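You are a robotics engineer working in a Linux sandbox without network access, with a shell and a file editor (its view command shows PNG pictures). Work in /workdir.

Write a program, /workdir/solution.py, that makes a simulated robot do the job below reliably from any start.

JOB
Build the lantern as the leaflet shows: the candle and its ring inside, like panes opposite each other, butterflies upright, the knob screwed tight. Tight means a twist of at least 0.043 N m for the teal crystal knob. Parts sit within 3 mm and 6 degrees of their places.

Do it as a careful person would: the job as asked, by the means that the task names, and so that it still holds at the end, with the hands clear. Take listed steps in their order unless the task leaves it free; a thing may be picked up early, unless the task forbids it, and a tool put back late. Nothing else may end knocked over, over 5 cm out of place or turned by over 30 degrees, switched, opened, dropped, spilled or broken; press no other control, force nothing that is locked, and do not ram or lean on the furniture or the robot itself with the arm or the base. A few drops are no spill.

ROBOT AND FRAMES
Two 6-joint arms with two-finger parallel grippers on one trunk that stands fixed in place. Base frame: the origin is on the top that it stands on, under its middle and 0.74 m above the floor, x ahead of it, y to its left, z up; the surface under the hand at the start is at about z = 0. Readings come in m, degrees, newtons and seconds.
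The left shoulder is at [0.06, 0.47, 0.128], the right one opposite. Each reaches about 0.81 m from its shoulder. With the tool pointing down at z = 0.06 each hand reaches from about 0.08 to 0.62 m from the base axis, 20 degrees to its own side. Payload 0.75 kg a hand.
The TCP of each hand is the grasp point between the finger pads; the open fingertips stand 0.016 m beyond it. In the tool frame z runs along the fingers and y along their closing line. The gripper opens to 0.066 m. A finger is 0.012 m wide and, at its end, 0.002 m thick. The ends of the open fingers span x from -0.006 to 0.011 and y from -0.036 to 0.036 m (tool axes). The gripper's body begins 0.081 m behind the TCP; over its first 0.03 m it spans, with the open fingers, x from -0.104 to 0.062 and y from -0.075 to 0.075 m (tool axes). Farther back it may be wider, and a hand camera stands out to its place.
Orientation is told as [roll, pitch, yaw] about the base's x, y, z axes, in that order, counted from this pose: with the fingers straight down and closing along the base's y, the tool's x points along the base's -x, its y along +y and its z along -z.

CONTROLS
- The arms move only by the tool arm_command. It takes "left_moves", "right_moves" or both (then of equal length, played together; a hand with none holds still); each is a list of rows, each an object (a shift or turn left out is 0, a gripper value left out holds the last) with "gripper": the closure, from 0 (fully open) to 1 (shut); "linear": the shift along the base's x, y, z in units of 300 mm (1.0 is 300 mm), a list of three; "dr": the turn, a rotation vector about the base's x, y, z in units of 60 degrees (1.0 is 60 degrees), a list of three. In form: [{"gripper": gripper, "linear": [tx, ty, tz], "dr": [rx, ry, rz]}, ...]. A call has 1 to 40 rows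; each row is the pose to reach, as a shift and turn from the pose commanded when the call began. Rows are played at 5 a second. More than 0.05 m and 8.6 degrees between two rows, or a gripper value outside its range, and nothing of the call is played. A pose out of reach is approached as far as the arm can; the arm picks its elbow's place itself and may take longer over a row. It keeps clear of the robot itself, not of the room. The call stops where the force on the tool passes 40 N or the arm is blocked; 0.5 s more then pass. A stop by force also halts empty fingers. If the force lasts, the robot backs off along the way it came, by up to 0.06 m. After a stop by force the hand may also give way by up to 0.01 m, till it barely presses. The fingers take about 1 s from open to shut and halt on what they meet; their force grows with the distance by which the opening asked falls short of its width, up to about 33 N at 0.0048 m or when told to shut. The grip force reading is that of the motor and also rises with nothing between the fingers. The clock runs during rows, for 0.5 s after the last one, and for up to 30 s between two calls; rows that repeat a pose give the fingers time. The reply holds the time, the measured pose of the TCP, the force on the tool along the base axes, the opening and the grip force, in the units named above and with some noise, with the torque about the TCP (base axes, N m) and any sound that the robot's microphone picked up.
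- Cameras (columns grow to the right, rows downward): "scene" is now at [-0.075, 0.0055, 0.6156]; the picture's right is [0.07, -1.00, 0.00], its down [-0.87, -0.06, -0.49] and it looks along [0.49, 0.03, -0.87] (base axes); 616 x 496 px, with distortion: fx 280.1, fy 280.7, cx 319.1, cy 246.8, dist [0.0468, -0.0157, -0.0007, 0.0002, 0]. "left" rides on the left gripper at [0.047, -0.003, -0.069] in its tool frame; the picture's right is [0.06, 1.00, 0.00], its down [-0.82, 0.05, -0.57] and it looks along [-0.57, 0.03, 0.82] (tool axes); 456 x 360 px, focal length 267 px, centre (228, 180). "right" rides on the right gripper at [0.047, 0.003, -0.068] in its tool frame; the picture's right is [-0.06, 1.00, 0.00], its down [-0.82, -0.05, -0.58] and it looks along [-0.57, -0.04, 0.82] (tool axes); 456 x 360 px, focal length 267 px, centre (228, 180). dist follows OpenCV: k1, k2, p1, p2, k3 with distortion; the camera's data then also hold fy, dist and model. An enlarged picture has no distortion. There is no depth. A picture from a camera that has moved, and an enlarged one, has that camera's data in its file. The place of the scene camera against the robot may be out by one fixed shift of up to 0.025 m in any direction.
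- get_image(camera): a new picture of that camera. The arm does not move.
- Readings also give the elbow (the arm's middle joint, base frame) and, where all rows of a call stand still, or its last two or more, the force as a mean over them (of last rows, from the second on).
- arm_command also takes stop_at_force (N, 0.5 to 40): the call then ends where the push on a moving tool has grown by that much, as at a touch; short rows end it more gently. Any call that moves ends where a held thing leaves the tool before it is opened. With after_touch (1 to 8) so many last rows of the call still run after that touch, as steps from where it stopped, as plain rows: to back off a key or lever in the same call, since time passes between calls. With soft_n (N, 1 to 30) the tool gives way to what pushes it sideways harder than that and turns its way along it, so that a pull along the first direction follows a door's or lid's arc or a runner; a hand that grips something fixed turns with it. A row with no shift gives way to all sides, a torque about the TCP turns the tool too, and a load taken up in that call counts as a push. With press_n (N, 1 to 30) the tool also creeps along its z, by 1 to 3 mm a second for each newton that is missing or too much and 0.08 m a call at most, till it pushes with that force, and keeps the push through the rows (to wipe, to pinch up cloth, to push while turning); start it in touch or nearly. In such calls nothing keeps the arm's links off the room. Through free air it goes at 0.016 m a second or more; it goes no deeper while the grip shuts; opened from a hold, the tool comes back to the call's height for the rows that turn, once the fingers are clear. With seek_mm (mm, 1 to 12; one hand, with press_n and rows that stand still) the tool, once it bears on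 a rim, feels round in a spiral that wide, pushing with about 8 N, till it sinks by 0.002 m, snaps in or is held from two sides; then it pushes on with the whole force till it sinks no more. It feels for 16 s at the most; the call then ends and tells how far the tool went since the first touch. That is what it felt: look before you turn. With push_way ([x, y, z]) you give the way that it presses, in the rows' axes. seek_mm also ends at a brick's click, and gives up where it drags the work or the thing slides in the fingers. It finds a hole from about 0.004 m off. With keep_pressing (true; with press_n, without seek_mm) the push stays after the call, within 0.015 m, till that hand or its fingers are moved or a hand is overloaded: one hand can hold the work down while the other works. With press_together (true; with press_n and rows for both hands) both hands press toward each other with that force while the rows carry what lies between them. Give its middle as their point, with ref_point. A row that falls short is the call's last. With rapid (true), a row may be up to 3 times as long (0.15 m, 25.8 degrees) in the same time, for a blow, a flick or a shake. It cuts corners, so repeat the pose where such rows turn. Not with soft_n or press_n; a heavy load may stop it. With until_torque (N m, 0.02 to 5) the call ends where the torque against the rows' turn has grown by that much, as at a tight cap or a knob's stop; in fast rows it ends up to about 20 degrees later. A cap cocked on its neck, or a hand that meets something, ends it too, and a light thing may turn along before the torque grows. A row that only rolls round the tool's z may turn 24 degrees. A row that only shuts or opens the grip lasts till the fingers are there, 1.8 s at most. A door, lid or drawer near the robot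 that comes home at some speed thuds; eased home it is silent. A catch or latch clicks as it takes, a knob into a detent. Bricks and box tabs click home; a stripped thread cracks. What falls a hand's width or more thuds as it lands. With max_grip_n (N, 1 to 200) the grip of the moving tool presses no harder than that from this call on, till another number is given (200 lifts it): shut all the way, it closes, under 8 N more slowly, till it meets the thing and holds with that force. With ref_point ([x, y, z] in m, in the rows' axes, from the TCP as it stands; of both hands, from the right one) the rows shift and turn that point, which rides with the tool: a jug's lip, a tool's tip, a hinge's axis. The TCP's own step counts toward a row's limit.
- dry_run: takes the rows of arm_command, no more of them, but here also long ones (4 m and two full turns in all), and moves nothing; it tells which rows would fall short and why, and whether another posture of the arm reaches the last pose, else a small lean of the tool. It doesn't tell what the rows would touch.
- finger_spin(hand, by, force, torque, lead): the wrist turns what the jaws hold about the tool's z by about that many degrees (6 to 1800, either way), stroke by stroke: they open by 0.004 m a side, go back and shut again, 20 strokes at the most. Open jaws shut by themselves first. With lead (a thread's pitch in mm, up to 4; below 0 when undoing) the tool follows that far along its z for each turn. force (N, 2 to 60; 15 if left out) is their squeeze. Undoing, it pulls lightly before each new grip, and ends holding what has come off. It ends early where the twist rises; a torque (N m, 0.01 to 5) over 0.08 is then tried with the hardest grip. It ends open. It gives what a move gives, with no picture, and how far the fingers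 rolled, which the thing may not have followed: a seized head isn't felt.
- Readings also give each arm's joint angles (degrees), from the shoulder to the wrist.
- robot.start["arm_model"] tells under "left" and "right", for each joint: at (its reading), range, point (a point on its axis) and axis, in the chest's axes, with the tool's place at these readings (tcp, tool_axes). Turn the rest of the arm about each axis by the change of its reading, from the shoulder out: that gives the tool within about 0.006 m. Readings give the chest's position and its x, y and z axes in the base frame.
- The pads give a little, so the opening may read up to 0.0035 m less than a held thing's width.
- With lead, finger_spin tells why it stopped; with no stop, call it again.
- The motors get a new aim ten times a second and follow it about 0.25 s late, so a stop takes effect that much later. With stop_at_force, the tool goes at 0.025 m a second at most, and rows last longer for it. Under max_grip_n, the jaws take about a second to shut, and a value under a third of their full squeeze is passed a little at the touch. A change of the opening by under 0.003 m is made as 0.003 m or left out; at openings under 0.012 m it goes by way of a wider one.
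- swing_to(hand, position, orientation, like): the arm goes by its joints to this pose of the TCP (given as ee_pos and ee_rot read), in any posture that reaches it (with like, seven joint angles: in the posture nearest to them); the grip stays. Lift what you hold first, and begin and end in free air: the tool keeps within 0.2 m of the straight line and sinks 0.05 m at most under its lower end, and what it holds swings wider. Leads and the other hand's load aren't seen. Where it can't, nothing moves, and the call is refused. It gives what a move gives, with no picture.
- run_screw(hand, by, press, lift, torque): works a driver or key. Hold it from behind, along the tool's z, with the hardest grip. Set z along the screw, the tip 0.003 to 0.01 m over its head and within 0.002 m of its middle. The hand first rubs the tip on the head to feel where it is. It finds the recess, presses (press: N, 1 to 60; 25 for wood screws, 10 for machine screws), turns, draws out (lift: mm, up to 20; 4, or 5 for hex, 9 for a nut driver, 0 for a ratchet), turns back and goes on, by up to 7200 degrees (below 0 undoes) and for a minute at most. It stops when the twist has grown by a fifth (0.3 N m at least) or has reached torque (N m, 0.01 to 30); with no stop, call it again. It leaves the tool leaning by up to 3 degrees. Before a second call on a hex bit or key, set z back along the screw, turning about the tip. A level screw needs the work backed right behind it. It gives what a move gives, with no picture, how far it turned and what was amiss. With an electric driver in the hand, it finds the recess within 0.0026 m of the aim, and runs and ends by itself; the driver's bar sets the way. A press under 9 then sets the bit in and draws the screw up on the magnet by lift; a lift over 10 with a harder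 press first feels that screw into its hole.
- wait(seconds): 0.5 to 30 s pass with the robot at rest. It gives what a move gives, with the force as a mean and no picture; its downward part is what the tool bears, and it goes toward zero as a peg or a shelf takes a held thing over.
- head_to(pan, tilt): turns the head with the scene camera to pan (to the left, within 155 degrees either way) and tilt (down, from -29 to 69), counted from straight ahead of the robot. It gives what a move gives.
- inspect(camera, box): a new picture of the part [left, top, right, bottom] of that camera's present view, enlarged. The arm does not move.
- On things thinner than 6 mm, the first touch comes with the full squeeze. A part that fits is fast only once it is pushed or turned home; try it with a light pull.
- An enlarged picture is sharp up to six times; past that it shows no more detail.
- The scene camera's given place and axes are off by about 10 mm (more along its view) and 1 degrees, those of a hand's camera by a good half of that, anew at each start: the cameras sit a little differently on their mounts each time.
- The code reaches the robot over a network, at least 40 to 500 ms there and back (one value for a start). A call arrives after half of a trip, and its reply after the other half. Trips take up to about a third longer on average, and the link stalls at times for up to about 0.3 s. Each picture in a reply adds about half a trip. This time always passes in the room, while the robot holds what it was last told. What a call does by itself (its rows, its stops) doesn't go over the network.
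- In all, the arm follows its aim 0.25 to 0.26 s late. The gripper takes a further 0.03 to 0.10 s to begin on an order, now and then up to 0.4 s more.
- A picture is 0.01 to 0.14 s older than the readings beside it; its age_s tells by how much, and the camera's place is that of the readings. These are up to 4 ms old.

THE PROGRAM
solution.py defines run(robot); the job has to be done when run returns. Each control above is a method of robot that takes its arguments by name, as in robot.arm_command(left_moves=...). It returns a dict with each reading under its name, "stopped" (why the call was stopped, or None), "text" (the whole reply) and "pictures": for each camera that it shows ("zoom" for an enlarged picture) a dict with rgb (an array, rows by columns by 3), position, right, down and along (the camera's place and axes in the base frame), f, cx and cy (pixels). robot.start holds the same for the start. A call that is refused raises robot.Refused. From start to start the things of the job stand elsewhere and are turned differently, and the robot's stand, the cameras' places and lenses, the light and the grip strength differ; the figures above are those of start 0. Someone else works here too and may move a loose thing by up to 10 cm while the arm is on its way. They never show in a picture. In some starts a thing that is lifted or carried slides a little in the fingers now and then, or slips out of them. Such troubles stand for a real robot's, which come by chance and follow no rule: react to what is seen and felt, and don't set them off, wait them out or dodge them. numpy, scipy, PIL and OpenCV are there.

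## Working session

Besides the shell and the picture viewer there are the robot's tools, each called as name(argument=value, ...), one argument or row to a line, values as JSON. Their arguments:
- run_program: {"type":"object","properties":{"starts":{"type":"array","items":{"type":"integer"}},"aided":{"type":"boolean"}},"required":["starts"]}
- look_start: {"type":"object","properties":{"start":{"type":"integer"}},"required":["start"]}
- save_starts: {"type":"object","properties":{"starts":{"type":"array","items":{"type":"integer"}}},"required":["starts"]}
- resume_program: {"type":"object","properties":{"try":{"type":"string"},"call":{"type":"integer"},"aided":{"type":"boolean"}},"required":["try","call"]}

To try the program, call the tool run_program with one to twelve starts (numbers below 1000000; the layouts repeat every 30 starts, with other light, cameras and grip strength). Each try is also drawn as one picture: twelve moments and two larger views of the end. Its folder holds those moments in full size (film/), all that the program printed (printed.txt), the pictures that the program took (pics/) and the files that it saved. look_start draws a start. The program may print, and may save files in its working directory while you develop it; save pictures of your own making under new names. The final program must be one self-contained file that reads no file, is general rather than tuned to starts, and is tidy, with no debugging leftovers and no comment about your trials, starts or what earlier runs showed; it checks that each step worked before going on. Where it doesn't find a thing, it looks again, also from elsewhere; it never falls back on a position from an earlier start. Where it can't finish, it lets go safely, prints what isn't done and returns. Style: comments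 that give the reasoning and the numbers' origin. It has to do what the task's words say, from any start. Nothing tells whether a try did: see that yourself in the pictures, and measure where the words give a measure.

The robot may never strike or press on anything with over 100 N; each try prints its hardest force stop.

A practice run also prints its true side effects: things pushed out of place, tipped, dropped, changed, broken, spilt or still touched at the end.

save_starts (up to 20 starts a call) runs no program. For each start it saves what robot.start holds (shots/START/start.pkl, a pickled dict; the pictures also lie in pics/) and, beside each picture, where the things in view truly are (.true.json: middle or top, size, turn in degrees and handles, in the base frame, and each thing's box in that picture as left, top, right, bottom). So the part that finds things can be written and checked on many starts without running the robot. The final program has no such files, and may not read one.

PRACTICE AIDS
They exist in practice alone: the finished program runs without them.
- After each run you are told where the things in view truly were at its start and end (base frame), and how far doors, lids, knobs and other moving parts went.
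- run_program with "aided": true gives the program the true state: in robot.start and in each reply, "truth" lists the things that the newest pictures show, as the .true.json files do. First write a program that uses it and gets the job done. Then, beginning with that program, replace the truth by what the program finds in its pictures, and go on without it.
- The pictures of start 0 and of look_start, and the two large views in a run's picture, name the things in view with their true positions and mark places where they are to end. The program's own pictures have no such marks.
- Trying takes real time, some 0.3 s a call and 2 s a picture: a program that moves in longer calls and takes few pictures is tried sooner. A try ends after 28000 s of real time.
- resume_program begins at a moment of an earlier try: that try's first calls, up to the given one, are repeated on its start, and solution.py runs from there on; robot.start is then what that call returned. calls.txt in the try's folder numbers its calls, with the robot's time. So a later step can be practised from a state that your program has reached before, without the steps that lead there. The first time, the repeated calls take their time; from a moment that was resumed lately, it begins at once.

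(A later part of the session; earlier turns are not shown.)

```bash
cd /workdir && cat src/d_arm.py src/e_bench.py
```

```text
# ----------------------------------------------------------------------------------------- arms

# Links, from robot.start["arm_model"]. The elbow sits 59.55 mm ahead of the upper arm's axis.
UPPER_ARM, UPPER_BEND = np.hypot(0.05955, 0.3), np.arctan2(0.05955, 0.3)
FOREARM, WRIST_TO_TCP = 0.3, 0.1998
# Waist, shoulder, elbow, forearm roll, wrist pitch, wrist roll. Narrower than the joints' ranges: a
# stretched arm reads nearly the 40 N that stop a call, and a straight wrist is a singularity.
LOWEST = np.array([-110, -45, 38, -150, 14, -170]) * DEG
HIGHEST = np.array([110, 66, 160, 150, 122, 170]) * DEG
FULLY_OPEN = 66 * MM
# The joints' stiffness in N m a radian, as usual for this make of arm; it gives the 0.56 N/mm measured at the tool.
STIFFNESS = np.array([43, 265, 227, 10, 37, 10])

# The hand in tool axes (mm), from pictures of one hand by the other. All but the fingers, which
# have to work close to things, are drawn 5 mm too large.
FINGERS = {side: hull(*(oblong(width, thickness, z, y=side * (inside + thickness / 2))
                        for width, thickness, z, inside in ((12, 2, 16, 0), (58, 24, -25, 1),
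                                                            (50, 29, -42, 2), (46, 27, -80, 3))), spacing=6 * MM)
           for side in (1, -1)}
HAND = [block(68, 160, -108, -75, x=-1), block(40, 30, -99, -65, x=47), block(90, 58, -143, -87, x=-78),
        block(70, 50, -135, -100, x=-11), rod(90, -230, -125, sides=8, spacing=15 * MM)]
FOREARM_LINK = rod(70, -30, 330, sides=6, spacing=20 * MM)

# How wrong the readings may be, as spreads: six joint offsets, the sag of shoulder and elbow under
# their load, the pose of the arm's foot and that of the camera on the hand.
ERROR_SPREAD = np.r_[[1.5 * DEG] * 6, [2 * DEG] * 2, [7 * MM] * 3, [0.7 * DEG] * 3, [5 * MM] * 3, [0.5 * DEG] * 3]


def weight_on(joints):
    """The arm's weight about the shoulder and the elbow, in kg m, by rough link masses."""
    _, shoulder, elbow, roll, pitch, _ = joints
    slope = shoulder + elbow
    hand = np.sin(slope) * np.cos(pitch) + np.cos(slope) * np.sin(pitch) * np.cos(roll)
    about_elbow = 1.3 * FOREARM * np.sin(slope) + 0.08 * hand
    return np.array([about_elbow + 2.2 * UPPER_ARM * np.sin(shoulder + UPPER_BEND), about_elbow])


class Arm:
    """One arm with its gripper and camera. Poses going in and out are true ones, not readings."""

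    def __init__(self, robot, side, readings):
        self.robot, self.side, self.readings = robot, side, readings
        self.sign = 1 if side == 'left' else -1
        self.shoulder = shift(0.06, 0.47 * self.sign, 0.128)
        self.rest = shift(0.27, 0.34 * self.sign, 0.28) @ pointing(-30 * DEG * self.sign, 0)
        self.commanded = self.read_pose()
        picture = readings['pictures'][side]
        self.mount = inverse(self.commanded) @ read_camera(picture)
        self.focal_length, self.picture_size = picture['f'], np.array(picture['rgb'].shape[1::-1])
        self.errors = np.zeros(len(ERROR_SPREAD))
        self.learnt_lag = np.zeros((2, 6))  # for each joint, when rising and when falling
        self.other = None  # the other arm
        self.load = None  # the thing in the hand
        self.in_hand = None  # its pose in tool axes

    def reading(self, name):
        return self.readings[f'{self.side}_{name}']

    def read_pose(self):
        pose = shift(*self.reading('ee_pos'))
        pose[:3, :3] = Rotation.from_euler('xyz', self.reading('ee_rot'), degrees=True).as_matrix()
        return pose @ pointing(0, 0)

    def elbow_at(self, joints):
        return self.shoulder @ turn(Z, joints[0]) @ turn(Y, joints[1]) @ shift(0.05955, 0, 0.3) @ turn(Y, joints[2])

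    def forward(self, joints):
        """The tool's pose on a flawless arm."""
        return (self.elbow_at(joints) @ shift(z=FOREARM) @ turn(Z, joints[3]) @ turn(Y, joints[4])
                @ turn(Z, joints[5]) @ shift(z=WRIST_TO_TCP))

    def backward(self, pose):
        """The joints of a flawless arm, elbow up; a pose out of reach gives a straight arm."""
        x, y, z = apply(pose, (0, 0, -WRIST_TO_TCP)) - self.shoulder[:3, 3]
        cosine = (x * x + y * y + z * z - UPPER_ARM ** 2 - FOREARM ** 2) / (2 * UPPER_ARM * FOREARM)
        bend = np.arccos(np.clip(cosine, -1, 1))
        waist, elbow = np.arctan2(y, x), bend + UPPER_BEND
        shoulder = (np.arctan2(np.hypot(x, y), z) - UPPER_BEND
                    - np.arctan2(FOREARM * np.sin(bend), UPPER_ARM + FOREARM * np.cos(bend)))
        wrist = turn(Y, -shoulder - elbow) @ turn(Z, -waist) @ pose
        return np.array([waist, shoulder, elbow, np.arctan2(wrist[Y, Z], wrist[X, Z]),
                         np.arccos(np.clip(wrist[Z, Z], -1, 1)), np.arctan2(wrist[Z, Y], -wrist[Z, X])])

    @property
    def joints(self):
        """The joint readings, worked back from the tool's pose, which is read more finely."""
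        return self.backward(self.read_pose())

    def misreading(self, joints):
        return self.errors[:6] + np.r_[0, self.errors[6:8] * weight_on(joints), 0, 0, 0]

    def tool_at(self, joints):
        foot = self.shoulder @ motion(self.errors[8:14]) @ inverse(self.shoulder)
        return foot @ self.forward(joints + self.misreading(joints))

    def joints_for(self, tool):
        true = self.backward(self.shoulder @ inverse(self.shoulder @ motion(self.errors[8:14])) @ tool)
        return true - self.misreading(true - self.misreading(true))

    @property
    def tool(self):
        return self.tool_at(self.joints)

    @property
    def held(self):
        """The pose of the load."""
        return self.tool @ self.in_hand

    def camera_on(self, tool):
        return tool @ self.mount @ motion(self.errors[14:])

    @staticmethod
    def allows(joints, grace=0.0):
        """Within limits, and not leaning out to the wall, which it meets 130 mm beside its shoulder."""
        leans_out = -0.3 * np.sin(joints[1]) * abs(np.sin(joints[0]))
        return bool(((joints > LOWEST - grace) & (joints < HIGHEST + grace)).all()
                    and leans_out < 90 * MM + 0.1 * grace)

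    def reaches(self, tool):
        return self.allows(self.joints_for(tool))

    def bearing(self, point):
        """The yaw at which the arm faces a point."""
        return np.arctan2(point[Y] - self.shoulder[Y, 3], point[X] - self.shoulder[X, 3])

    def eased(self, tool):
        """The pose itself or, if it is a little out of reach, leaning by as little as brings it within."""
        pivot = shift(*tool[:3, 3]) @ turn(Z, self.bearing(tool[:3, 3]))
        leaning = (pivot @ turn(Y, -lean * DEG) @ inverse(pivot) @ tool for lean in range(10))
        return next((pose for pose in leaning if self.allows(self.joints_for(pose), -6 * DEG)), tool)

    def solids(self, joints=None, opening=None, loaded=False):
        """Fingers, hand and forearm in that posture (or as they are), with the load if asked."""
        joints = self.joints if joints is None else joints
        opening = self.reading('opening') if opening is None else opening
        tool = self.tool_at(joints)
        solids = [finger.at(tool @ shift(y=side * opening / 2)) for side, finger in FINGERS.items()]
        solids += [solid.at(tool) for solid in HAND] + [FOREARM_LINK.at(self.elbow_at(joints))]
        # A load may have slid down in the fingers by 3 cm unnoticed.
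        return solids + [solid for slid in (0, -30 * MM) if loaded and self.load
                         for solid in self.load.shape.at(raised(tool @ self.in_hand, slid))]

    def take_note(self, reply):
        self.readings.update(reply)
        if reply['stopped']:  # from then on both arms hold the poses that they have got to
            for arm in (self, self.other):
                arm.commanded = arm.read_pose()
        return reply['stopped']

    def start(self):
        """Rows count from the commanded pose, which no reading tells; a swing makes it known."""
        self.commanded = shift(-20 * MM, 30 * MM * self.sign, 15 * MM) @ self.read_pose()
        angles = Rotation.from_matrix((self.commanded @ pointing(0, 0))[:3, :3]).as_euler('xyz', degrees=True)
        self.take_note(self.robot.swing_to(hand=self.side, position=self.commanded[:3, 3].tolist(),
                                           orientation=angles.tolist()))

    def play(self, poses, opening=None, **options):
        """Commands these poses in turn. Returns why the arm stopped short, or None."""
        rows = []
        for pose in poses:
            rows += straight(rows[-1] if rows else self.commanded, pose, 48 * MM, 8.4 * DEG)
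        # Twenty rows turn by less than half a circle, so their rotation vectors stay unambiguous.
        for first in range(0, len(rows), 20):
            steps = [difference(self.commanded, pose) for pose in rows[first:first + 20]]
            grip = {} if opening is None else {'gripper': float(np.clip(1 - opening / FULLY_OPEN, 0, 1))}
            moves = [dict(linear=(step[:3] / 0.3).tolist(), dr=(step[3:] / (60 * DEG)).tolist(), **grip)
                     for step in steps]
            reply = self.robot.arm_command(**{f'{self.side}_moves': moves}, **options)
            self.commanded = rows[first:first + 20][-1]
            if self.take_note(reply):
                return reply['stopped']
        return None

    def move(self, poses, opening=None, **options):
        stopped = self.play(poses, opening, **options)
        if stopped:
            raise Trouble(f'the {self.side} arm {stopped}')

    def lag(self, joints, way):
        """How far each joint comes to rest above its command, having moved that way (1 up, -1 down).

        Friction holds a joint short of its command. At the shoulder it cancels the arm's weight on
        the way forward and adds to it on the way back, by as much as 20 mm at the tool.
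        """
        rising = np.array([-0.22, 0, -0.25, -0.3, -0.4, -0.3]) * DEG
        falling = np.array([0.22, 0.9 + 2.2 * weight_on(joints)[0], 0.9, 0.3, 0.4, 0.3]) * DEG
        return (1 + way) / 2 * (rising + self.learnt_lag[0]) + (1 - way) / 2 * (falling + self.learnt_lag[1])

    def follow(self, postures, free=True, opening=None):
        """Moves through these joint readings. A move that ends in free air refines the lags."""
        ways = np.clip(np.diff([self.joints, *postures], axis=0) / (0.08 * DEG), -1, 1)
        poses = [self.forward(joints - self.lag(joints, way)) for joints, way in zip(postures, ways)]
        self.move(poses + poses[-1:] * 3, opening)  # the arm creeps on for another 0.6 s
        if free:
            miss = np.clip(self.joints - postures[-1], -0.8 * DEG, 0.8 * DEG)
            self.learnt_lag += 0.6 * miss * np.clip([1 + ways[-1], 1 - ways[-1]], 0, 1)
            self.learnt_lag = np.clip(self.learnt_lag, -1.5 * DEG, 1.5 * DEG)

    def line(self, goal, pace=20 * MM, **options):
        """Moves the tool straight to a pose, by `pace` in each row."""
        postures = [self.joints_for(tool) for tool in straight(self.tool, goal, pace)]
        if not all(self.allows(joints, 8 * DEG) for joints in postures):
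            raise Trouble(f'the {self.side} arm cannot go there in a straight line')
        self.follow(postures, **options)

    def line_up(self, goal, back, within, tip=np.eye(4)):
        """Comes up to 4 mm short of a goal from the side `back`, until a tip (in tool axes) is in line.

        Only a run-up from the same side leaves the joints' friction as it will be for the rest of
        the way. Tells whether the tool got there; what holds it back must not be learnt as lag.
        """
        learnt, held_back = self.learnt_lag.copy(), 0
        for attempt in range(10):
            for short in (10 * MM, 4 * MM):
                self.line(shift(*(short * back)) @ goal, 10 * MM)
            miss = difference(goal @ tip, self.tool @ tip)[:3]
            if miss @ back > 7 * MM:
                held_back += 1
            elif np.linalg.norm(np.cross(miss, back)) < within * 1.17 ** attempt:
                return True
            if held_back == 3:
                break
        self.learnt_lag = learnt
        return False

    def nudge(self, way):
        """A short step onward; it leaves the joints' friction as it is, and so keeps the line best."""
        step = self.joints_for(shift(*way) @ self.tool) - self.joints_for(self.tool)
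        self.move([self.forward(self.backward(self.commanded) + step)] * 4)

    def press(self, force):
        """Pushes straight down for a moment. Merely aiming lower would also push sideways, by two fifths."""
        aim, joints = self.commanded, self.backward(self.commanded)
        levers = np.array([self.forward(joints + nudge)[Z, 3] - aim[Z, 3] for nudge in 1e-4 * np.eye(6)]) / 1e-4
        self.move([self.forward(joints - force * levers / STIFFNESS)] * 4 + [aim] * 2)

    def grip(self, opening, force=200):
        """Opens or shuts the fingers, and returns the opening they came to."""
        if self.play([self.commanded], opening, max_grip_n=force):
            self.move([self.commanded], opening, max_grip_n=force)  # a stop has halted the fingers too
        return self.reading('opening')

    def roll(self, angle, pitch=0.0, **options):
        """Rolls the hand clockwise about the fingers' axis, advancing by `pitch` in a turn."""
        steps = np.linspace(0, angle, int(abs(angle) / (8 * DEG)) + 2)[1:]
        return self.play([self.commanded @ turn(Z, step) @ shift(z=pitch * step / (2 * np.pi)) for step in steps],
                         **options)

    def twist(self, angle):
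        """Follows a thread of 1 mm pitch. Returns the angle at which it met a firm stop, or None.

        The stop is set at nearly twice the 0.043 N m that count as tight. At about the same twist
        the pads ride over the knob's corners, which is told as the knob leaving the tool.
        """
        aim, before = self.commanded, self.joints[5]
        stopped = self.roll(angle, 1 * MM, until_torque=0.08)
        if not stopped:
            return None
        if 'torque' not in stopped and 'left the tool' not in stopped:
            raise Trouble(f'the {self.side} arm {stopped}')
        turned = self.joints[5] - before
        self.play([aim @ turn(Z, turned)])
        return turned

    def photograph(self, points=None):
        """A picture, enlarged as far as still shows the points."""
        camera, size = self.camera_on(self.tool), self.picture_size
        if points is not None:
            local = apply(inverse(camera), points)
            pixels = np.clip(size / 2 + self.focal_length * local[:, :2] / np.maximum(local[:, 2:], 10 * MM), 0, size)
            half = size / 2 * max(*np.ptp(pixels, axis=0) / size, 0.2)
            if half[X] < 0.48 * size[X]:
                middle = np.clip((pixels.min(0) + pixels.max(0)) / 2, half, size - half)
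                box = np.clip([middle - half, middle + half], 0, size).ravel().tolist()
                return self.robot.inspect(camera=self.side, box=box)['pictures']['zoom']
        return self.robot.get_image(camera=self.side)['pictures'][self.side]


# ------------------------------------------------------------------------------------ the bench

TABLE = block(1000, 1400, -50, 0, x=250, spacing=1.0)
MAST = hull(circle(100, 0, 8), circle(100, 90, 8), oblong(200, 100, 700, x=-70), spacing=20 * MM)
FEET = [rod(width, 0, height, sides=8, spacing=20 * MM).at(shift(0.06, y))
        for y in (0.47, -0.47) for width, height in ((215, 25), (145, 160))]
# Until things are found, all below the posts' tips (147 mm) and an uncalibrated arm's error is taken as full.
UNKNOWN = block(1000, 1400, -50, 175, x=250, spacing=1.0)
# The leaflet leans back by 30 degrees, from just behind the board's far edge. In the board's axes.
LEAFLET = hull(oblong(200, 600, 0, x=262, y=20), oblong(50, 600, 275, x=337, y=20), spacing=20 * MM)
NEAREST_BOARD = shift(0.21)  # a board can lie no nearer than against the mast
TRAVEL_GAP = 15 * MM  # covers how far an arm strays from its path on the move
ABOVE_FINGERS = 14 * DEG  # things are looked at this far above the picture's middle, clear of the fingers


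class Thing:
    """Something on the bench. `on` is the board, rack or base that carries it."""

    def __init__(self, shape):
        self.shape, self.pose, self.on = shape, None, None
        self.lost = True  # not found yet, or no longer at its pose

    @property
    def name(self):
        return self.shape.name

    @property
    def middle(self):
        return self.shape.middle(self.pose)


def around(shape, pose, margin):
    """Points that enclose a thing with a margin."""
    points = np.vstack([solid.points[::3] for solid in shape.at(pose)])
    return np.vstack([points + margin * way for way in np.r_[np.eye(3), -np.eye(3)]])


def shortest_way(places, free):
    """The indices of a way from the first place to the second, or None. A leg is tested only when its turn comes."""
    lengths = np.linalg.norm(places[:, None] - places, axis=2)
    queue, reached = [(0, 0, [0])], set()
    while queue:
        _, length, way = heapq.heappop(queue)
        if way[-1] not in reached and (len(way) == 1 or free(*way[-2:])):
            if way[-1] == 1:
                return way
            reached.add(way[-1])
            for k, onward in enumerate(length + lengths[way[-1]]):
                heapq.heappush(queue, (onward + lengths[k, 1], onward, way + [k]))
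    return None


class Bench:
    """Keeps track of where things are, and moves the arms about without touching them."""

    def __init__(self, robot):
        readings = dict(robot.start)
        self.arms = [Arm(robot, side, readings) for side in ('left', 'right')]
        self.arms[1].other, self.arms[0].other = self.arms
        self.board, self.base = Thing(BOARD), Thing(BASE)
        self.things = [self.board, self.base]
        self.surveyed = False
        self.chance = np.random.default_rng(0)

    def riders(self, thing):
        return [rider for rider in self.things if rider.on is thing]

    def place(self, thing, pose):
        """Notes a new pose, for the thing and all that is fitted to it."""
        for rider in self.riders(thing):
            self.place(rider, pose @ inverse(thing.pose) @ rider.pose)
        thing.pose, thing.lost = pose, False

    def look_of(self, thing):
        """The shape of a thing together with what is fitted to it."""
        parts = [(part.shape, inverse(thing.pose) @ part.pose) for part in self.riders(thing)]
        return assembly(thing.shape, parts) if parts else thing.shape

    def solids(self, but=()):
        """The solids of the things at rest."""
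        but = [*but, *(arm.load for arm in self.arms)]
        known = [thing for thing in self.things if not thing.lost and thing not in but]
        return [MAST, *FEET] + [solid for thing in known for solid in thing.shape.at(thing.pose)]

    def leaflet(self):
        return LEAFLET.at(NEAREST_BOARD if self.board.pose is None else self.board.pose)

    def obstacles(self, but=()):
        return self.solids(but) + [self.leaflet(), TABLE if self.surveyed else UNKNOWN]

    # ---- travel

    def route(self, arm, goal, obstacles, opening):
        """Postures that lead to the goal joints with room to spare, or None.

        The way may go over stations: first the natural ones, up and back from both its ends, then
        more and more random ones.
        """
        def room(joints):
            return gap(arm.solids(joints, opening, loaded=True), obstacles, TRAVEL_GAP)

        def roomy(joints):
            # Only near its two ends may the way be as tight as it is there.
            needed = min(TRAVEL_GAP, *(tight + 50 * MM * np.abs(joints - end)[:3].max() for end, tight in ends))
            return arm.allows(joints, grace) and room(joints) >= needed

        def leg(first, last):
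            # At the arm's full reach, 4 degrees of waist or shoulder are one row's 48 mm.
            count = int(max(np.abs(stations[last] - stations[first]) / DEG / (4, 4, 6, 8, 8, 8))) + 1
            return np.linspace(stations[first], stations[last], count + 1)[1:]

        stations = [arm.joints, goal]
        grace = 4 * DEG if arm.allows(stations[0]) else 12 * DEG
        ends = [(joints, room(joints) - 2 * MM) for joints in stations]
        free = functools.cache(lambda first, last: all(map(roomy, leg(first, last))))
        options = [arm.joints_for(arm.rest)]
        for joints in stations:
            options += [arm.joints_for(raised(arm.tool_at(joints), rise * MM) @ shift(z=-back * MM))
                        for rise, back in ((30, 0), (70, 0), (130, 0), (0, 50), (50, 50), (110, 70))]
            options += [joints + np.array([0, -back, fold, 0, 0, 0]) * DEG for back, fold in ((15, 0), (30, 15))]
        for count in (0, 15, 40, 100):
            centres = [*self.chance.choice(stations, 2 * count), *stations[:2] * count]
            options += [self.chance.normal(centre, self.chance.uniform(3, 20) * DEG) for centre in centres]
            stations, options = stations + [joints for joints in options if arm.allows(joints) and roomy(joints)], []
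            way = shortest_way(np.array(stations) * (2, 2, 1.5, 1, 1, 0.5), free)
            if way:
                return [joints for pair in zip(way, way[1:]) for joints in leg(*pair)]
        return None

    def travel(self, arm, tool, opening=None):
        """Takes the hand to a pose through free air, first sending the other arm off if need be."""
        other, goal, widest = arm.other, arm.joints_for(tool), max(opening or 0, arm.reading('opening'))
        taken = gap(arm.solids(goal, widest, loaded=True), other.solids(loaded=True)) < 8 * MM
        postures = None if taken else self.route(arm, goal, self.obstacles() + other.solids(loaded=True), widest)
        if postures:
            arm.follow(postures, opening=opening)
        elif tool is not arm.rest and not self.resting(other) and not other.load:
            self.send_to_rest(other)
            self.travel(arm, tool, opening)
        else:
            raise NoWay(f'there is no free way for the {arm.side} arm')

    @staticmethod
    def resting(arm):
        return apart(arm.tool, arm.rest)[0] < 40 * MM

    def send_to_rest(self, arm):
        if not self.resting(arm):
            self.travel(arm, arm.rest)

    def make_room(self, arm, needed):
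        """Sends the other arm to rest if it is close to the solids that this one will need."""
        if gap(needed, arm.other.solids(loaded=True)) < 25 * MM:
            with contextlib.suppress(NoWay):
                self.send_to_rest(arm.other)

    # ---- looking

    def viewpoints(self, arm, target, distances, tilts):
        """Tool poses within reach from which the camera sees a point, with the lines of sight."""
        for yaw, tilt, distance in itertools.product(range(-160, 161, 20), tilts, distances):
            attitude = pointing(arm.bearing(target) + yaw * DEG, tilt * DEG)
            camera = arm.camera_on(attitude)
            sight = camera[:3, :3] @ (0, -np.sin(ABOVE_FINGERS), np.cos(ABOVE_FINGERS))
            tool = shift(*(target - distance * sight - camera[:3, 3])) @ attitude
            if arm.reaches(tool):
                yield tool, sight, distance

    def go_and_look(self, arms, target, distances, dislike, keep_off=()):
        """Takes one of the arms to the free viewpoint least disliked, counting the way there too."""
        options = []
        for arm in arms:
            joints = arm.joints
            for tool, sight, distance in self.viewpoints(arm, target, distances, range(-35, 56, 15)):
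                way = np.abs(arm.joints_for(tool) - joints).max()
                options.append((dislike(sight, distance) + 0.15 * way, arm, tool))
        obstacles = self.obstacles() + list(keep_off)
        for _, arm, tool in sorted(options, key=lambda option: option[0]):
            if gap(arm.solids(arm.joints_for(tool), FULLY_OPEN), obstacles) > 20 * MM:
                with contextlib.suppress(NoWay):
                    self.travel(arm, tool, FULLY_OPEN)
                    return arm
        raise Trouble('there is no free place to look from')

    def view(self, arm, points=None):
        return View(arm.photograph(points), arm, [solid for each in self.arms for solid in each.solids()])

    def look_down(self, target, distance, points=None, unlike=()):
        """A view from above with an empty hand; from another side than the views `unlike`."""
        def dislike(sight, away):
            hidden = any(solid.entry(target - away * sight, sight[None])[0] < away - 30 * MM for solid in solids)
            return (np.arccos(-sight[Z]) + 4 * abs(away - distance) + hidden
                    + 3 * sum(max(35 * DEG - angle_between(sight, target - view.eye), 0) for view in unlike))

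        solids = self.solids()
        arm = self.go_and_look([arm for arm in self.arms if not arm.load], target,
                               distance * np.array([0.85, 1, 1.25, 1.6]), dislike)
        sight_line = hull(target + grid(40 * MM, 40 * MM), [arm.camera_on(arm.tool)[:3, 3]], spacing=20 * MM)
        self.make_room(arm, [sight_line])
        return self.view(arm, points)

    def look_across(self, arm, key_points, points, keep_off, unlike=()):
        """A view, from the side and past the other hand, of the key points of its work."""
        def dislike(sight, away):
            eye = target - away * sight
            hidden = np.min([solid.entry(eye, key_points - eye) for solid in solids], axis=0) < 0.97
            edge_on = (1 - spreads[0] / spreads[1]) * abs(unit(sight[:2]) @ axes[:, 1])
            return (2 * hidden.mean() + abs(np.arcsin(-sight[Z]) - 25 * DEG) + 3 * away + edge_on ** 2
                    + 2 * sum(max(60 * DEG - angle_between(sight, target - view.eye), 0) for view in unlike))

        target, solids = key_points.mean(0), self.solids() + arm.other.solids()
        spreads, axes = np.linalg.eigh(np.cov(key_points[:, :2].T))
        self.go_and_look([arm], target, (0.22, 0.27, 0.33), dislike, keep_off)
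        return self.view(arm, points)
```

```bash
cd /workdir && cat src/f_find.py src/g_plan.py
```

```text
# ------------------------------------------------------------------------- calibrating, finding

# Spreads for fit(), in level axes about a thing's middle.
ANYHOW = np.r_[[4 * MM] * 3, 4 * DEG, 4 * DEG, 8 * DEG]
LEANING = np.r_[4 * MM, 4 * MM, 1 * MM, 5 * DEG, 5 * DEG, 8 * DEG]
LEVEL = np.r_[4 * MM, 4 * MM, 0.4 * MM, 0.2 * DEG, 0.2 * DEG, 8 * DEG]
SEEN = 0.55  # things in plain view meet 0.7 to 0.9 of their outline, chance fits under 0.45
CLEARLY = 0.06  # so much more of its outline has to be met before a thing is believed to have moved
# Points whose views cover the part of the bench that the hands can reach, the middle first.
LOOKOUTS = [(0.30, -0.02), (0.42, -0.10), (0.40, -0.33), (0.27, -0.37), (0.16, -0.28), (0.07, -0.20), (0.18, -0.12),
            (0.16, 0.05), (0.04, 0.18), (0.16, 0.22), (0.28, 0.30), (0.40, 0.22)]
BENCH_MIDDLE, BENCH_REACH = np.array([0.27, 0, 0]), 0.48
TILE = 44 * MM  # within this a thing's picture keeps its form, so that scan() need only shift it


def peaks(scores, poses, shifts, count):
    """The best-scoring poses of a scan, without their close neighbours."""
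    best = []
    for k in np.argsort(-scores.max(1))[:20 * count]:
        pose = shift(*shifts[scores[k].argmax()]) @ poses[k]
        if len(best) < count and all((apart(pose, earlier) > (8 * MM, 25 * DEG)).any() for earlier in best):
            best.append(pose)
    return best


def best_of(fits):
    return max(fits, key=lambda pair: pair[1], default=(None, 0))


def nearest_twin(shape, pose, reference):
    return min(shape.twins(pose), key=lambda twin: apart(twin, reference)[1])


class Sighting:
    """Where 24 points on the edges of a thing showed in a view."""

    def __init__(self, thing, shape, seen_at, view):
        seen_at = nearest_twin(shape, seen_at, thing.pose)
        points, tangents = shape.edges(seen_at, view.eye)
        shown = np.flatnonzero(view.sees(points))
        shown = shown[np.linspace(0, len(shown) - 1, 24).astype(int)]
        self.thing, self.view, self.points = thing, view, apply(inverse(seen_at), points[shown])
        self.pixels, _, self.normals = view.outline(points[shown], tangents[shown])

    def misses(self):
        """How many pixels off those edges the present calibration puts the points."""
        view, arm = self.view, self.view.arm
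        local = apply(inverse(arm.camera_on(arm.tool_at(view.joints))) @ self.thing.pose, self.points)
        return ((view.centre + view.f * local[:, :2] / local[:, 2:] - self.pixels) * self.normals).sum(1)


class Finder(Bench):
    """Finds things with the hand cameras."""

    def __init__(self, robot):
        super().__init__(robot)
        self.candle, self.ring, self.roof, self.knob = (Thing(shape) for shape in (CANDLE, RING, ROOF, KNOB))
        self.posts, self.panes = ([Thing(shape) for _ in SLOTS] for shape in (POST, PANE))
        self.racks = [Thing(POST_RACK), Thing(PANE_RACK)]
        self.things += [self.candle, self.ring, *self.posts, *self.panes, self.roof, self.knob, *self.racks]
        self.sightings = []

    # ---- calibration

    def spot_base(self, view, near, reach):
        """The base's pose as a camera sees it whose own pose is still off by centimetres, or None."""
        view.hide([])
        poses = [shift(*(near + tile)) @ shift(z=lift * MM) @ turn(Z, yaw * DEG)
                 for tile in grid(reach, TILE) for lift in (-16, 0, 16, 32) for yaw in range(0, 90, 6)]
        shifts = grid(TILE / 2, 4 * MM)
        fits = []
        for pose in peaks(scan(BASE, poses, shifts, view, 3 * MM), poses, shifts, 8):
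            for width in (5 * MM, 2 * MM):
                pose, share = fit(BASE, pose, [view], shift(*BASE.middle(pose)), 3 * ANYHOW, width)
            fits.append((pose, share))
        pose, share = best_of(fits)
        return pose if share > 0.68 else None  # the roof, as wide but without a cup, gets up to 0.6

    def find_base_roughly(self):
        for x, y in LOOKOUTS:
            target = np.array([x, y, 0])
            pose = self.spot_base(self.look_down(target, 0.33), target, 4 * TILE)
            if pose is not None:
                self.place(self.base, pose)
                return
        raise Trouble('the base is nowhere to be seen')

    def sight_base(self, arm, count):
        """Pictures of the base from postures as unlike each other as possible."""
        obstacles, target = self.obstacles(), self.base.middle
        postures = np.array([arm.joints_for(tool) for tool, _, _ in
                             self.viewpoints(arm, target, (0.2, 0.25, 0.3, 0.35), range(-50, 21, 10))])
        postures = postures[[gap(arm.solids(joints, FULLY_OPEN), obstacles) > 20 * MM for joints in postures]]
        chosen = [self.chance.integers(len(postures))]
        while len(chosen) < count:
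            unlike = np.linalg.norm((postures[:, None] - postures[chosen]) * (3, 3, 3, 2, 2, 1), axis=2)
            chosen.append(unlike.min(1).argmax())
        self.send_to_rest(arm.other)
        sightings = []
        for joints in sorted(postures[chosen], key=lambda joints: joints[5]):
            self.travel(arm, arm.tool_at(joints), FULLY_OPEN)
            view = self.view(arm, around(BASE, self.base.pose, 35 * MM))
            pose = self.spot_base(view, target * (1, 1, 0), TILE)
            if pose is not None:
                sightings.append(Sighting(self.base, BASE, pose, view))
        return sightings

    def adjust(self, sightings):
        """Fits both arms' errors and the places of the things sighted; returns each sighting's miss in pixels."""
        def misses(values):
            for arm, errors in zip(self.arms, values[:unknowns].reshape(2, -1)):
                arm.errors = errors * ERROR_SPREAD
            for thing, (x, y, yaw) in zip(things, values[unknowns:].reshape(-1, 3)):
                thing.pose = shift(x, y, BOARD_TOP if thing is self.base else 0) @ turn(Z, yaw)
            return np.array([sighting.misses() for sighting in sightings])

        things, unknowns = list({sighting.thing: None for sighting in sightings}), 2 * len(ERROR_SPREAD)
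        values = np.concatenate([arm.errors / ERROR_SPREAD for arm in self.arms]
                                + [(*thing.pose[:2, 3], heading(thing.pose)) for thing in things])
        trust = 1
        for tolerated in (8, 3, 1, 1):
            # A point is good to 0.6 pixels. Sightings that stay far off are given less and less weight.
            values = least_squares(lambda v: np.r_[(misses(v) * trust).ravel() / 0.6, v[:unknowns]], values,
                                   x_scale='jac', max_nfev=4).x
            miss = np.sqrt((misses(values) ** 2).mean(1))
            trust = 1 / (1 + (miss[:, None] / tolerated) ** 2)
        return miss

    def calibrate(self):
        """Finds the base and calibrates the arms on it; 7 views give 42 numbers for each arm's 20 errors."""
        for arm in self.arms:
            arm.errors = np.zeros(len(ERROR_SPREAD))
        self.find_base_roughly()
        self.sightings = [sighting for arm in self.arms for sighting in self.sight_base(arm, 7)]
        misses = self.adjust(self.sightings) if self.sightings else []
        agreeing = [sighting.view.arm for sighting, miss in zip(self.sightings, misses) if miss < 1.5]
        if min(agreeing.count(arm) for arm in self.arms) < 5:
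            raise Trouble('the sightings of the base do not agree')

    # ---- finding

    def screen(self, thing, view):
        """Lets all other things hide what lies behind them in the view; returns their solids."""
        others = self.solids(but=[thing, *self.riders(thing)]) + [self.leaflet()]
        view.hide(others)
        return others

    def candidates(self, thing, attitude, view, centre, reach):
        """Poses, with their shares, at which the view may show a loose thing within reach of a point."""
        def shows(spot):
            if angle_between(view.eye - spot, UP) > 45 * DEG and reach:
                return False
            colours = np.vstack([view.colours(spot + shifts + (0, 0, z * MM)) for z in (20, 55)])
            return (shape.colour(colours).sum() if shape.colour else len(colours)) > 8

        def levels(spot):
            over = [top.high[Z] * (top.distance(spot + shifts + (0, 0, top.high[Z] - 4 * MM)) < 0) for top in tops]
            return np.unique(np.max(over, axis=0))

        def coloured(pose):
            passed = shape.colour(view.colours(apply(pose, shape.swatch))) if shape.colour else np.ones(1)
            return min(1, 2 * passed.sum() / (len(passed) + 1))

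        shape, others = self.look_of(thing), self.screen(thing, view)
        # Only what has fallen may lie on the base or on a rack.
        tops = [self.board] if thing.pose is None else [self.board, self.base, *self.racks]
        tops = [top.shape.at(top.pose)[0] for top in tops if top is not thing]
        # A large thing is sought in steps twice as coarse. Turns go by two steps at its rim.
        tile = TILE * (2 if shape.radius > 60 * MM else 1)
        pitch, shifts = tile / 12, grid(tile / 2, tile / 12)
        span = 2 * np.pi / (shape.folds if attitude is UPRIGHT else 1)
        yaws = np.linspace(0, span, int(span * shape.radius / (2 * pitch)) + 1, endpoint=False)
        poses = [shift(spot[X], spot[Y], level) @ turn(Z, yaw) @ attitude
                 for spot in centre * (1, 1, 0) + grid(reach, tile) if shows(spot)
                 for level in levels(spot) for yaw in yaws]
        guesses = peaks(scan(shape, poses, shifts, view, 0.7 * pitch), poses, shifts, 6) if poses else []
        fits = [self.refine(shape, guess, view) for guess in guesses]
        fits = [(pose, share * coloured(pose)) for pose, share in fits]
        return [(pose, share) for pose, share in fits if share > 0.8 * SEEN and gap(shape.at(pose), others) > -5 * MM]

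    @staticmethod
    def refine(shape, pose, view):
        """Fits a thing at rest: level on the top under it, unless it clearly leans, as over an edge."""
        level = fit(shape, pose, [view], shift(*shape.middle(pose)), LEVEL, 3 * MM)
        leaning = fit(shape, level[0], [view], shift(*shape.middle(pose)), LEANING, 3 * MM)
        return leaning if leaning[1] > level[1] + CLEARLY else level

    def look_closely(self, thing, attitude, guess):
        """The pose near a guess that two close views from different sides agree on, or None."""
        shape, views, poses = self.look_of(thing), [], []
        for _ in range(2):
            views.append(self.look_down(shape.middle(guess), 0.27, around(shape, guess, 30 * MM), views))
            found = self.candidates(thing, attitude, views[-1], shape.middle(guess), 0)
            if not found:
                return None
            poses += [pose for pose, _ in found]
        fits = [[self.refine(shape, pose, view) for view in views] for pose in poses]
        pose, share = best_of((first[0], (first[1] + second[1]) / 2) for first, second in fits
                              if apart(first[0], second[0])[0] < 8 * MM)
        return pose if share > SEEN else None

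    def confirm(self, thing, views, centre, reach):
        """Follows up what the views suggest within reach of a point. Tells whether the thing was found."""
        shape = thing.shape
        for attitude in ATTITUDES[shape]:
            guesses = [guess for view in views for guess in self.candidates(thing, attitude, view, centre, reach)]
            for _ in range(2):
                if guesses:
                    guess = best_of(guesses)[0]
                    pose = self.look_closely(thing, attitude, guess)
                    if pose is not None:
                        self.place(thing, pose if thing.pose is None else nearest_twin(shape, pose, thing.pose))
                        return True
                    guesses = [pair for pair in guesses
                               if np.linalg.norm(shape.middle(pair[0]) - shape.middle(guess)) > 25 * MM]
        return False

    def overview(self):
        """Views of the whole bench; no two rounds are alike, so the fingers hide other places."""
        return [self.look_down(np.r_[spot + self.chance.uniform(-25, 25, 2) * MM, 0], 0.33) for spot in LOOKOUTS]

    def lay_out(self, board):
        """Notes the racks where the kit has them on its board, with posts and panes 13 and 18 mm deep in them."""
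        self.board.pose = board
        for rack, y in zip(self.racks, (125, -155)):
            rack.pose, rack.on = board @ shift(50 * MM, y * MM, BOARD_TOP), self.board
        for rack, parts, floor in zip(self.racks, (self.posts, self.panes), (9, 6)):
            for part, x in zip(parts, SLOTS):
                part.pose, part.on = rack.pose @ shift(x * MM, 0, floor * MM) @ turn(Z, np.pi / 2), rack

    def find_board(self, views):
        """Finds the board, which faces the robot. Its edges carry the calibration out over the whole bench."""
        for view in views:
            view.hide(BASE.at(self.base.pose) + [MAST])
        self.lay_out(NEAREST_BOARD)
        shape, shifts = self.look_of(self.board), grid(TILE, 7 * MM)
        poses = [shift(*(BENCH_MIDDLE + tile)) @ turn(Z, yaw * DEG)
                 for tile in grid(4 * TILE, 2 * TILE) for yaw in np.arange(-15, 16, 1.5)]
        scores = sum(scan(shape, poses, shifts, view, 5 * MM) for view in views[::2])
        pose, _ = best_of(fit(shape, pose, views, shift(*pose[:3, 3]), LEVEL * (1, 1, 0, 0, 0, 1), 5 * MM)
                          for pose in peaks(scores, poses, shifts, 4))
        self.place(self.board, pose)
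        sightings = list(self.sightings)
        for view in views:
            view.hide(self.solids(but=[self.board, *self.racks]))
            seen_at, share = fit(shape, pose, [view], shift(*view.eye), np.r_[[3 * MM] * 3, [0.5 * DEG] * 3], 4 * MM)
            if share > SEEN:
                sightings.append(Sighting(self.board, shape, seen_at, view))
        if len(sightings) < len(self.sightings) + len(views) / 2:
            raise Trouble('the sightings of the board do not agree')
        self.adjust(sightings)
        self.lay_out(self.board.pose)
        for view in views:
            view.camera = view.arm.camera_on(view.arm.tool_at(view.joints))

    def sort_panes(self, views):
        """Above its butterfly a pane is grey, so the two panes that are least red there are the teal ones."""
        def redness(pane):
            colours = np.vstack([view.colours(apply(pane.pose, PANE.swatch)) for view in views
                                 if abs(apply(inverse(pane.pose), view.eye)[Y]) > 60 * MM] + [np.empty((0, 3))])
            if not len(colours):
                raise Trouble('the face of a pane was not in view')
            return np.median(colours[:, 0] / (colours[:, 1] + 1.0))

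        views = views + [self.look_down(self.panes[k].middle, 0.27) for k in (0, -1)]
        for view in views:
            view.hide(self.solids())
        for k, pane in enumerate(sorted(self.panes, key=redness)):
            pane.shape = PANE if k < 2 else BUTTERFLY

    def survey(self):
        """Finds the board and the parts. A part that it misses is searched for when its turn comes."""
        views = self.overview()
        self.find_board(views)
        self.sort_panes(views)
        for thing in (self.roof, self.candle, self.ring, self.knob):
            self.confirm(thing, views, BENCH_MIDDLE, BENCH_REACH)
        self.surveyed = True

    def search(self, thing):
        """Finds a lost thing: first around its last place, if it had one, then anywhere."""
        views = []
        while thing.pose is not None and len(views) < 3:
            views.append(self.look_down(thing.middle * (1, 1, 0), 0.33, unlike=views))
        if not (views and self.confirm(thing, views, thing.middle, 0.15)
                or self.confirm(thing, self.overview(), BENCH_MIDDLE, BENCH_REACH)):
            raise Trouble(f'the {thing.name} is nowhere to be seen')


# ------------------------------------------------------------------------------------- planning

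# How each part is handled, in mm. The fingers take it at `height` above its foot, where it is `width`
# across, with that point `depth` beyond the TCP, but with no fingertip below `floor`. It first meets
# the lantern at `entry` above its seat.
Handling = collections.namedtuple('Handling', 'height width depth floor entry')
HANDLING = {shape: Handling(*np.multiply(sizes, MM)) for shape, sizes in {
    BASE: (23, 48, 13, 20, 0), CANDLE: (34, 38, 6, 10, 6), RING: (6, 48, 12, 1.5, 46), POST: (92, 16, 6, 20, 13),
    PANE: (84, 3, 6, 20, 107), BUTTERFLY: (84, 3, 6, 20, 107), ROOF: (33, 32, 10, 26, 9.5),
    KNOB: (23.5, 27, 9, 5, 4)}.items()}
STAND_OFF = 35 * MM  # drawn back by this much, the fingertips are clear of any of the parts
LIFT = 55 * MM  # frees a part from the deepest rack (18 mm), even if it slides 3 cm in the fingers
HOVER = 30 * MM  # the least height above the entry; clears the posts' pegs, and the flame, which is 21 mm high
# Angles in degrees between the fingers and a part's axis; the large ones are for parts that lie.
TILTS = [0] + [side * tilt for side in (1, -1) for tilt in (10, 17, 24, 35, 45, 55, 66, 78, 90, 105)]

# Both arms reach this place well. The right one is a little nearer, as it must stand upright over the
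# knob. Turned by 15 degrees, the lantern shows that arm, which has the panes on its side, a corner.
WORKPLACE = shift(0.265, -0.04, BOARD_TOP) @ turn(Z, 15 * DEG)

# grasp is the tool's pose in the part's axes; source and target are the twins of its poses to be used.
Plan = collections.namedtuple('Plan', 'cost arm thing tilt grasp source target')


def grasp_on(shape, tilt):
    handling = HANDLING[shape]
    grasp = shift(z=handling.height) @ pointing(0, tilt) @ shift(z=-handling.depth)
    return raised(grasp, max(handling.floor - apply(grasp, square(12, 16))[:, Z].min(), 0))


def opening_for(shape, play):
    return min(HANDLING[shape].width + 2 * play, FULLY_OPEN)


def strain(joints):
    """Grows as the arm stretches, leans back, straightens its wrist or winds it up."""
    _, shoulder, _, roll, pitch, spin = joints / DEG
    excess = (shoulder - 20) / 30, (-15 - shoulder) / 30, (40 - pitch) / 25, abs(roll) / 150, (abs(spin) - 90) / 120
    return np.sum(np.maximum(excess, 0) ** 2)


class Planner(Finder):
    """Chooses the arm and the grasp with which a part gets from one pose to another."""

    def __init__(self, robot):
        super().__init__(robot)
        self.tried = collections.Counter()

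    def easiest_twin(self, arm, thing, pose, grasp, play, rise):
        """The cost of working on a part at a pose with that grasp, and the twin for which it is least."""
        shape, options = thing.shape, []
        for twin in shape.twins(pose):
            tool = twin @ grasp
            postures = [arm.joints_for(each) for each in (tool, tool @ shift(z=-STAND_OFF), raised(tool, rise))]
            # The fingers must close level, or one of them would strike the top that the part is on.
            level = abs(tool[Z, Y]) < np.sin(9 * DEG)
            if level and angle_between(tool[:3, Z], -UP) < 70 * DEG and all(map(arm.allows, postures)):
                options.append((max(map(strain, postures)) + 0.5 * (1 + tool[Z, Z]), postures, twin))
        best, opening = (np.inf, None), opening_for(shape, play)
        obstacles = self.obstacles(but=[thing]) if options else []
        for cost, postures, twin in sorted(options, key=lambda option: option[0]):
            if cost < best[0] and gap(arm.solids(postures[0], opening), obstacles, 1 * MM) > -0.5 * MM:
                # Room to spare is judged 6 mm higher, so that the top underneath does not count.
                postures[0] = arm.joints_for(raised(twin @ grasp, 6 * MM))
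                room = min(gap(arm.solids(joints, opening), obstacles, 8 * MM) for joints in postures)
                cost += 2 * (1 - room / (8 * MM)) ** 2
                if room > 1 * MM and cost < best[0]:
                    best = cost, twin
        return best

    def plans(self, thing, source, target, shallower=0.0):
        """All ways to bring a part from one pose to another, the easiest first; a shallower grip if need be."""
        plans = []
        for arm, tilt in itertools.product(self.arms, TILTS):
            grasp = grasp_on(thing.shape, tilt * DEG) @ shift(z=-shallower)
            put, there = self.easiest_twin(arm, thing, target, grasp, 7 * MM, HANDLING[thing.shape].entry + HOVER)
            if there is not None:
                pick, here = self.easiest_twin(arm, thing, source, grasp, 11 * MM, LIFT)
                if here is not None:
                    # A way that has failed gives place to the next best.
                    cost = pick + put + 0.5 * self.tried[arm, thing, tilt]
                    plans.append(Plan(cost, arm, thing, tilt, grasp, here, there))
        if plans or shallower:
            return sorted(plans, key=lambda plan: plan.cost)
        return self.plans(thing, source, target, 3 * MM)

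    def free_places(self, thing, near, attitude, room):
        """Poses on the bare board with room around them, the nearest to a point first."""
        top, others = BOARD.at(self.board.pose)[0], self.solids(but=[self.board, thing])
        if thing is not self.base:
            others += BASE.at(WORKPLACE)
        for offset in sorted(grid(0.2, 10 * MM), key=np.linalg.norm):
            pose = shift(near[X] + offset[X], near[Y] + offset[Y], BOARD_TOP) @ attitude
            solids = thing.shape.at(pose)
            footprint = np.vstack([solid.points for solid in solids]) * (1, 1, 0) + UP * BOARD_TOP / 2
            if (all(top.distance(footprint + side).max() < 0 for side in grid(15 * MM, 15 * MM))
                    and gap(solids, others, room) >= room):
                yield pose

    def relay(self, thing, target):
        """For a part that lies in the way or the wrong way round: a plan that lays it better, or None."""
        options = []
        for attitude, yaw in itertools.product(ATTITUDES[thing.shape], range(0, 360, 12)):
            near = self.chance.normal((thing.middle + BENCH_MIDDLE) / 2, 80 * MM)
            for place in itertools.islice(self.free_places(thing, near, turn(Z, yaw * DEG) @ attitude, 28 * MM), 1):
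                for plan in self.plans(thing, thing.pose, place)[:1]:
                    options += [(plan, -plan.cost - onward.cost) for onward in self.plans(thing, place, target)]
        return best_of(options)[0]
```

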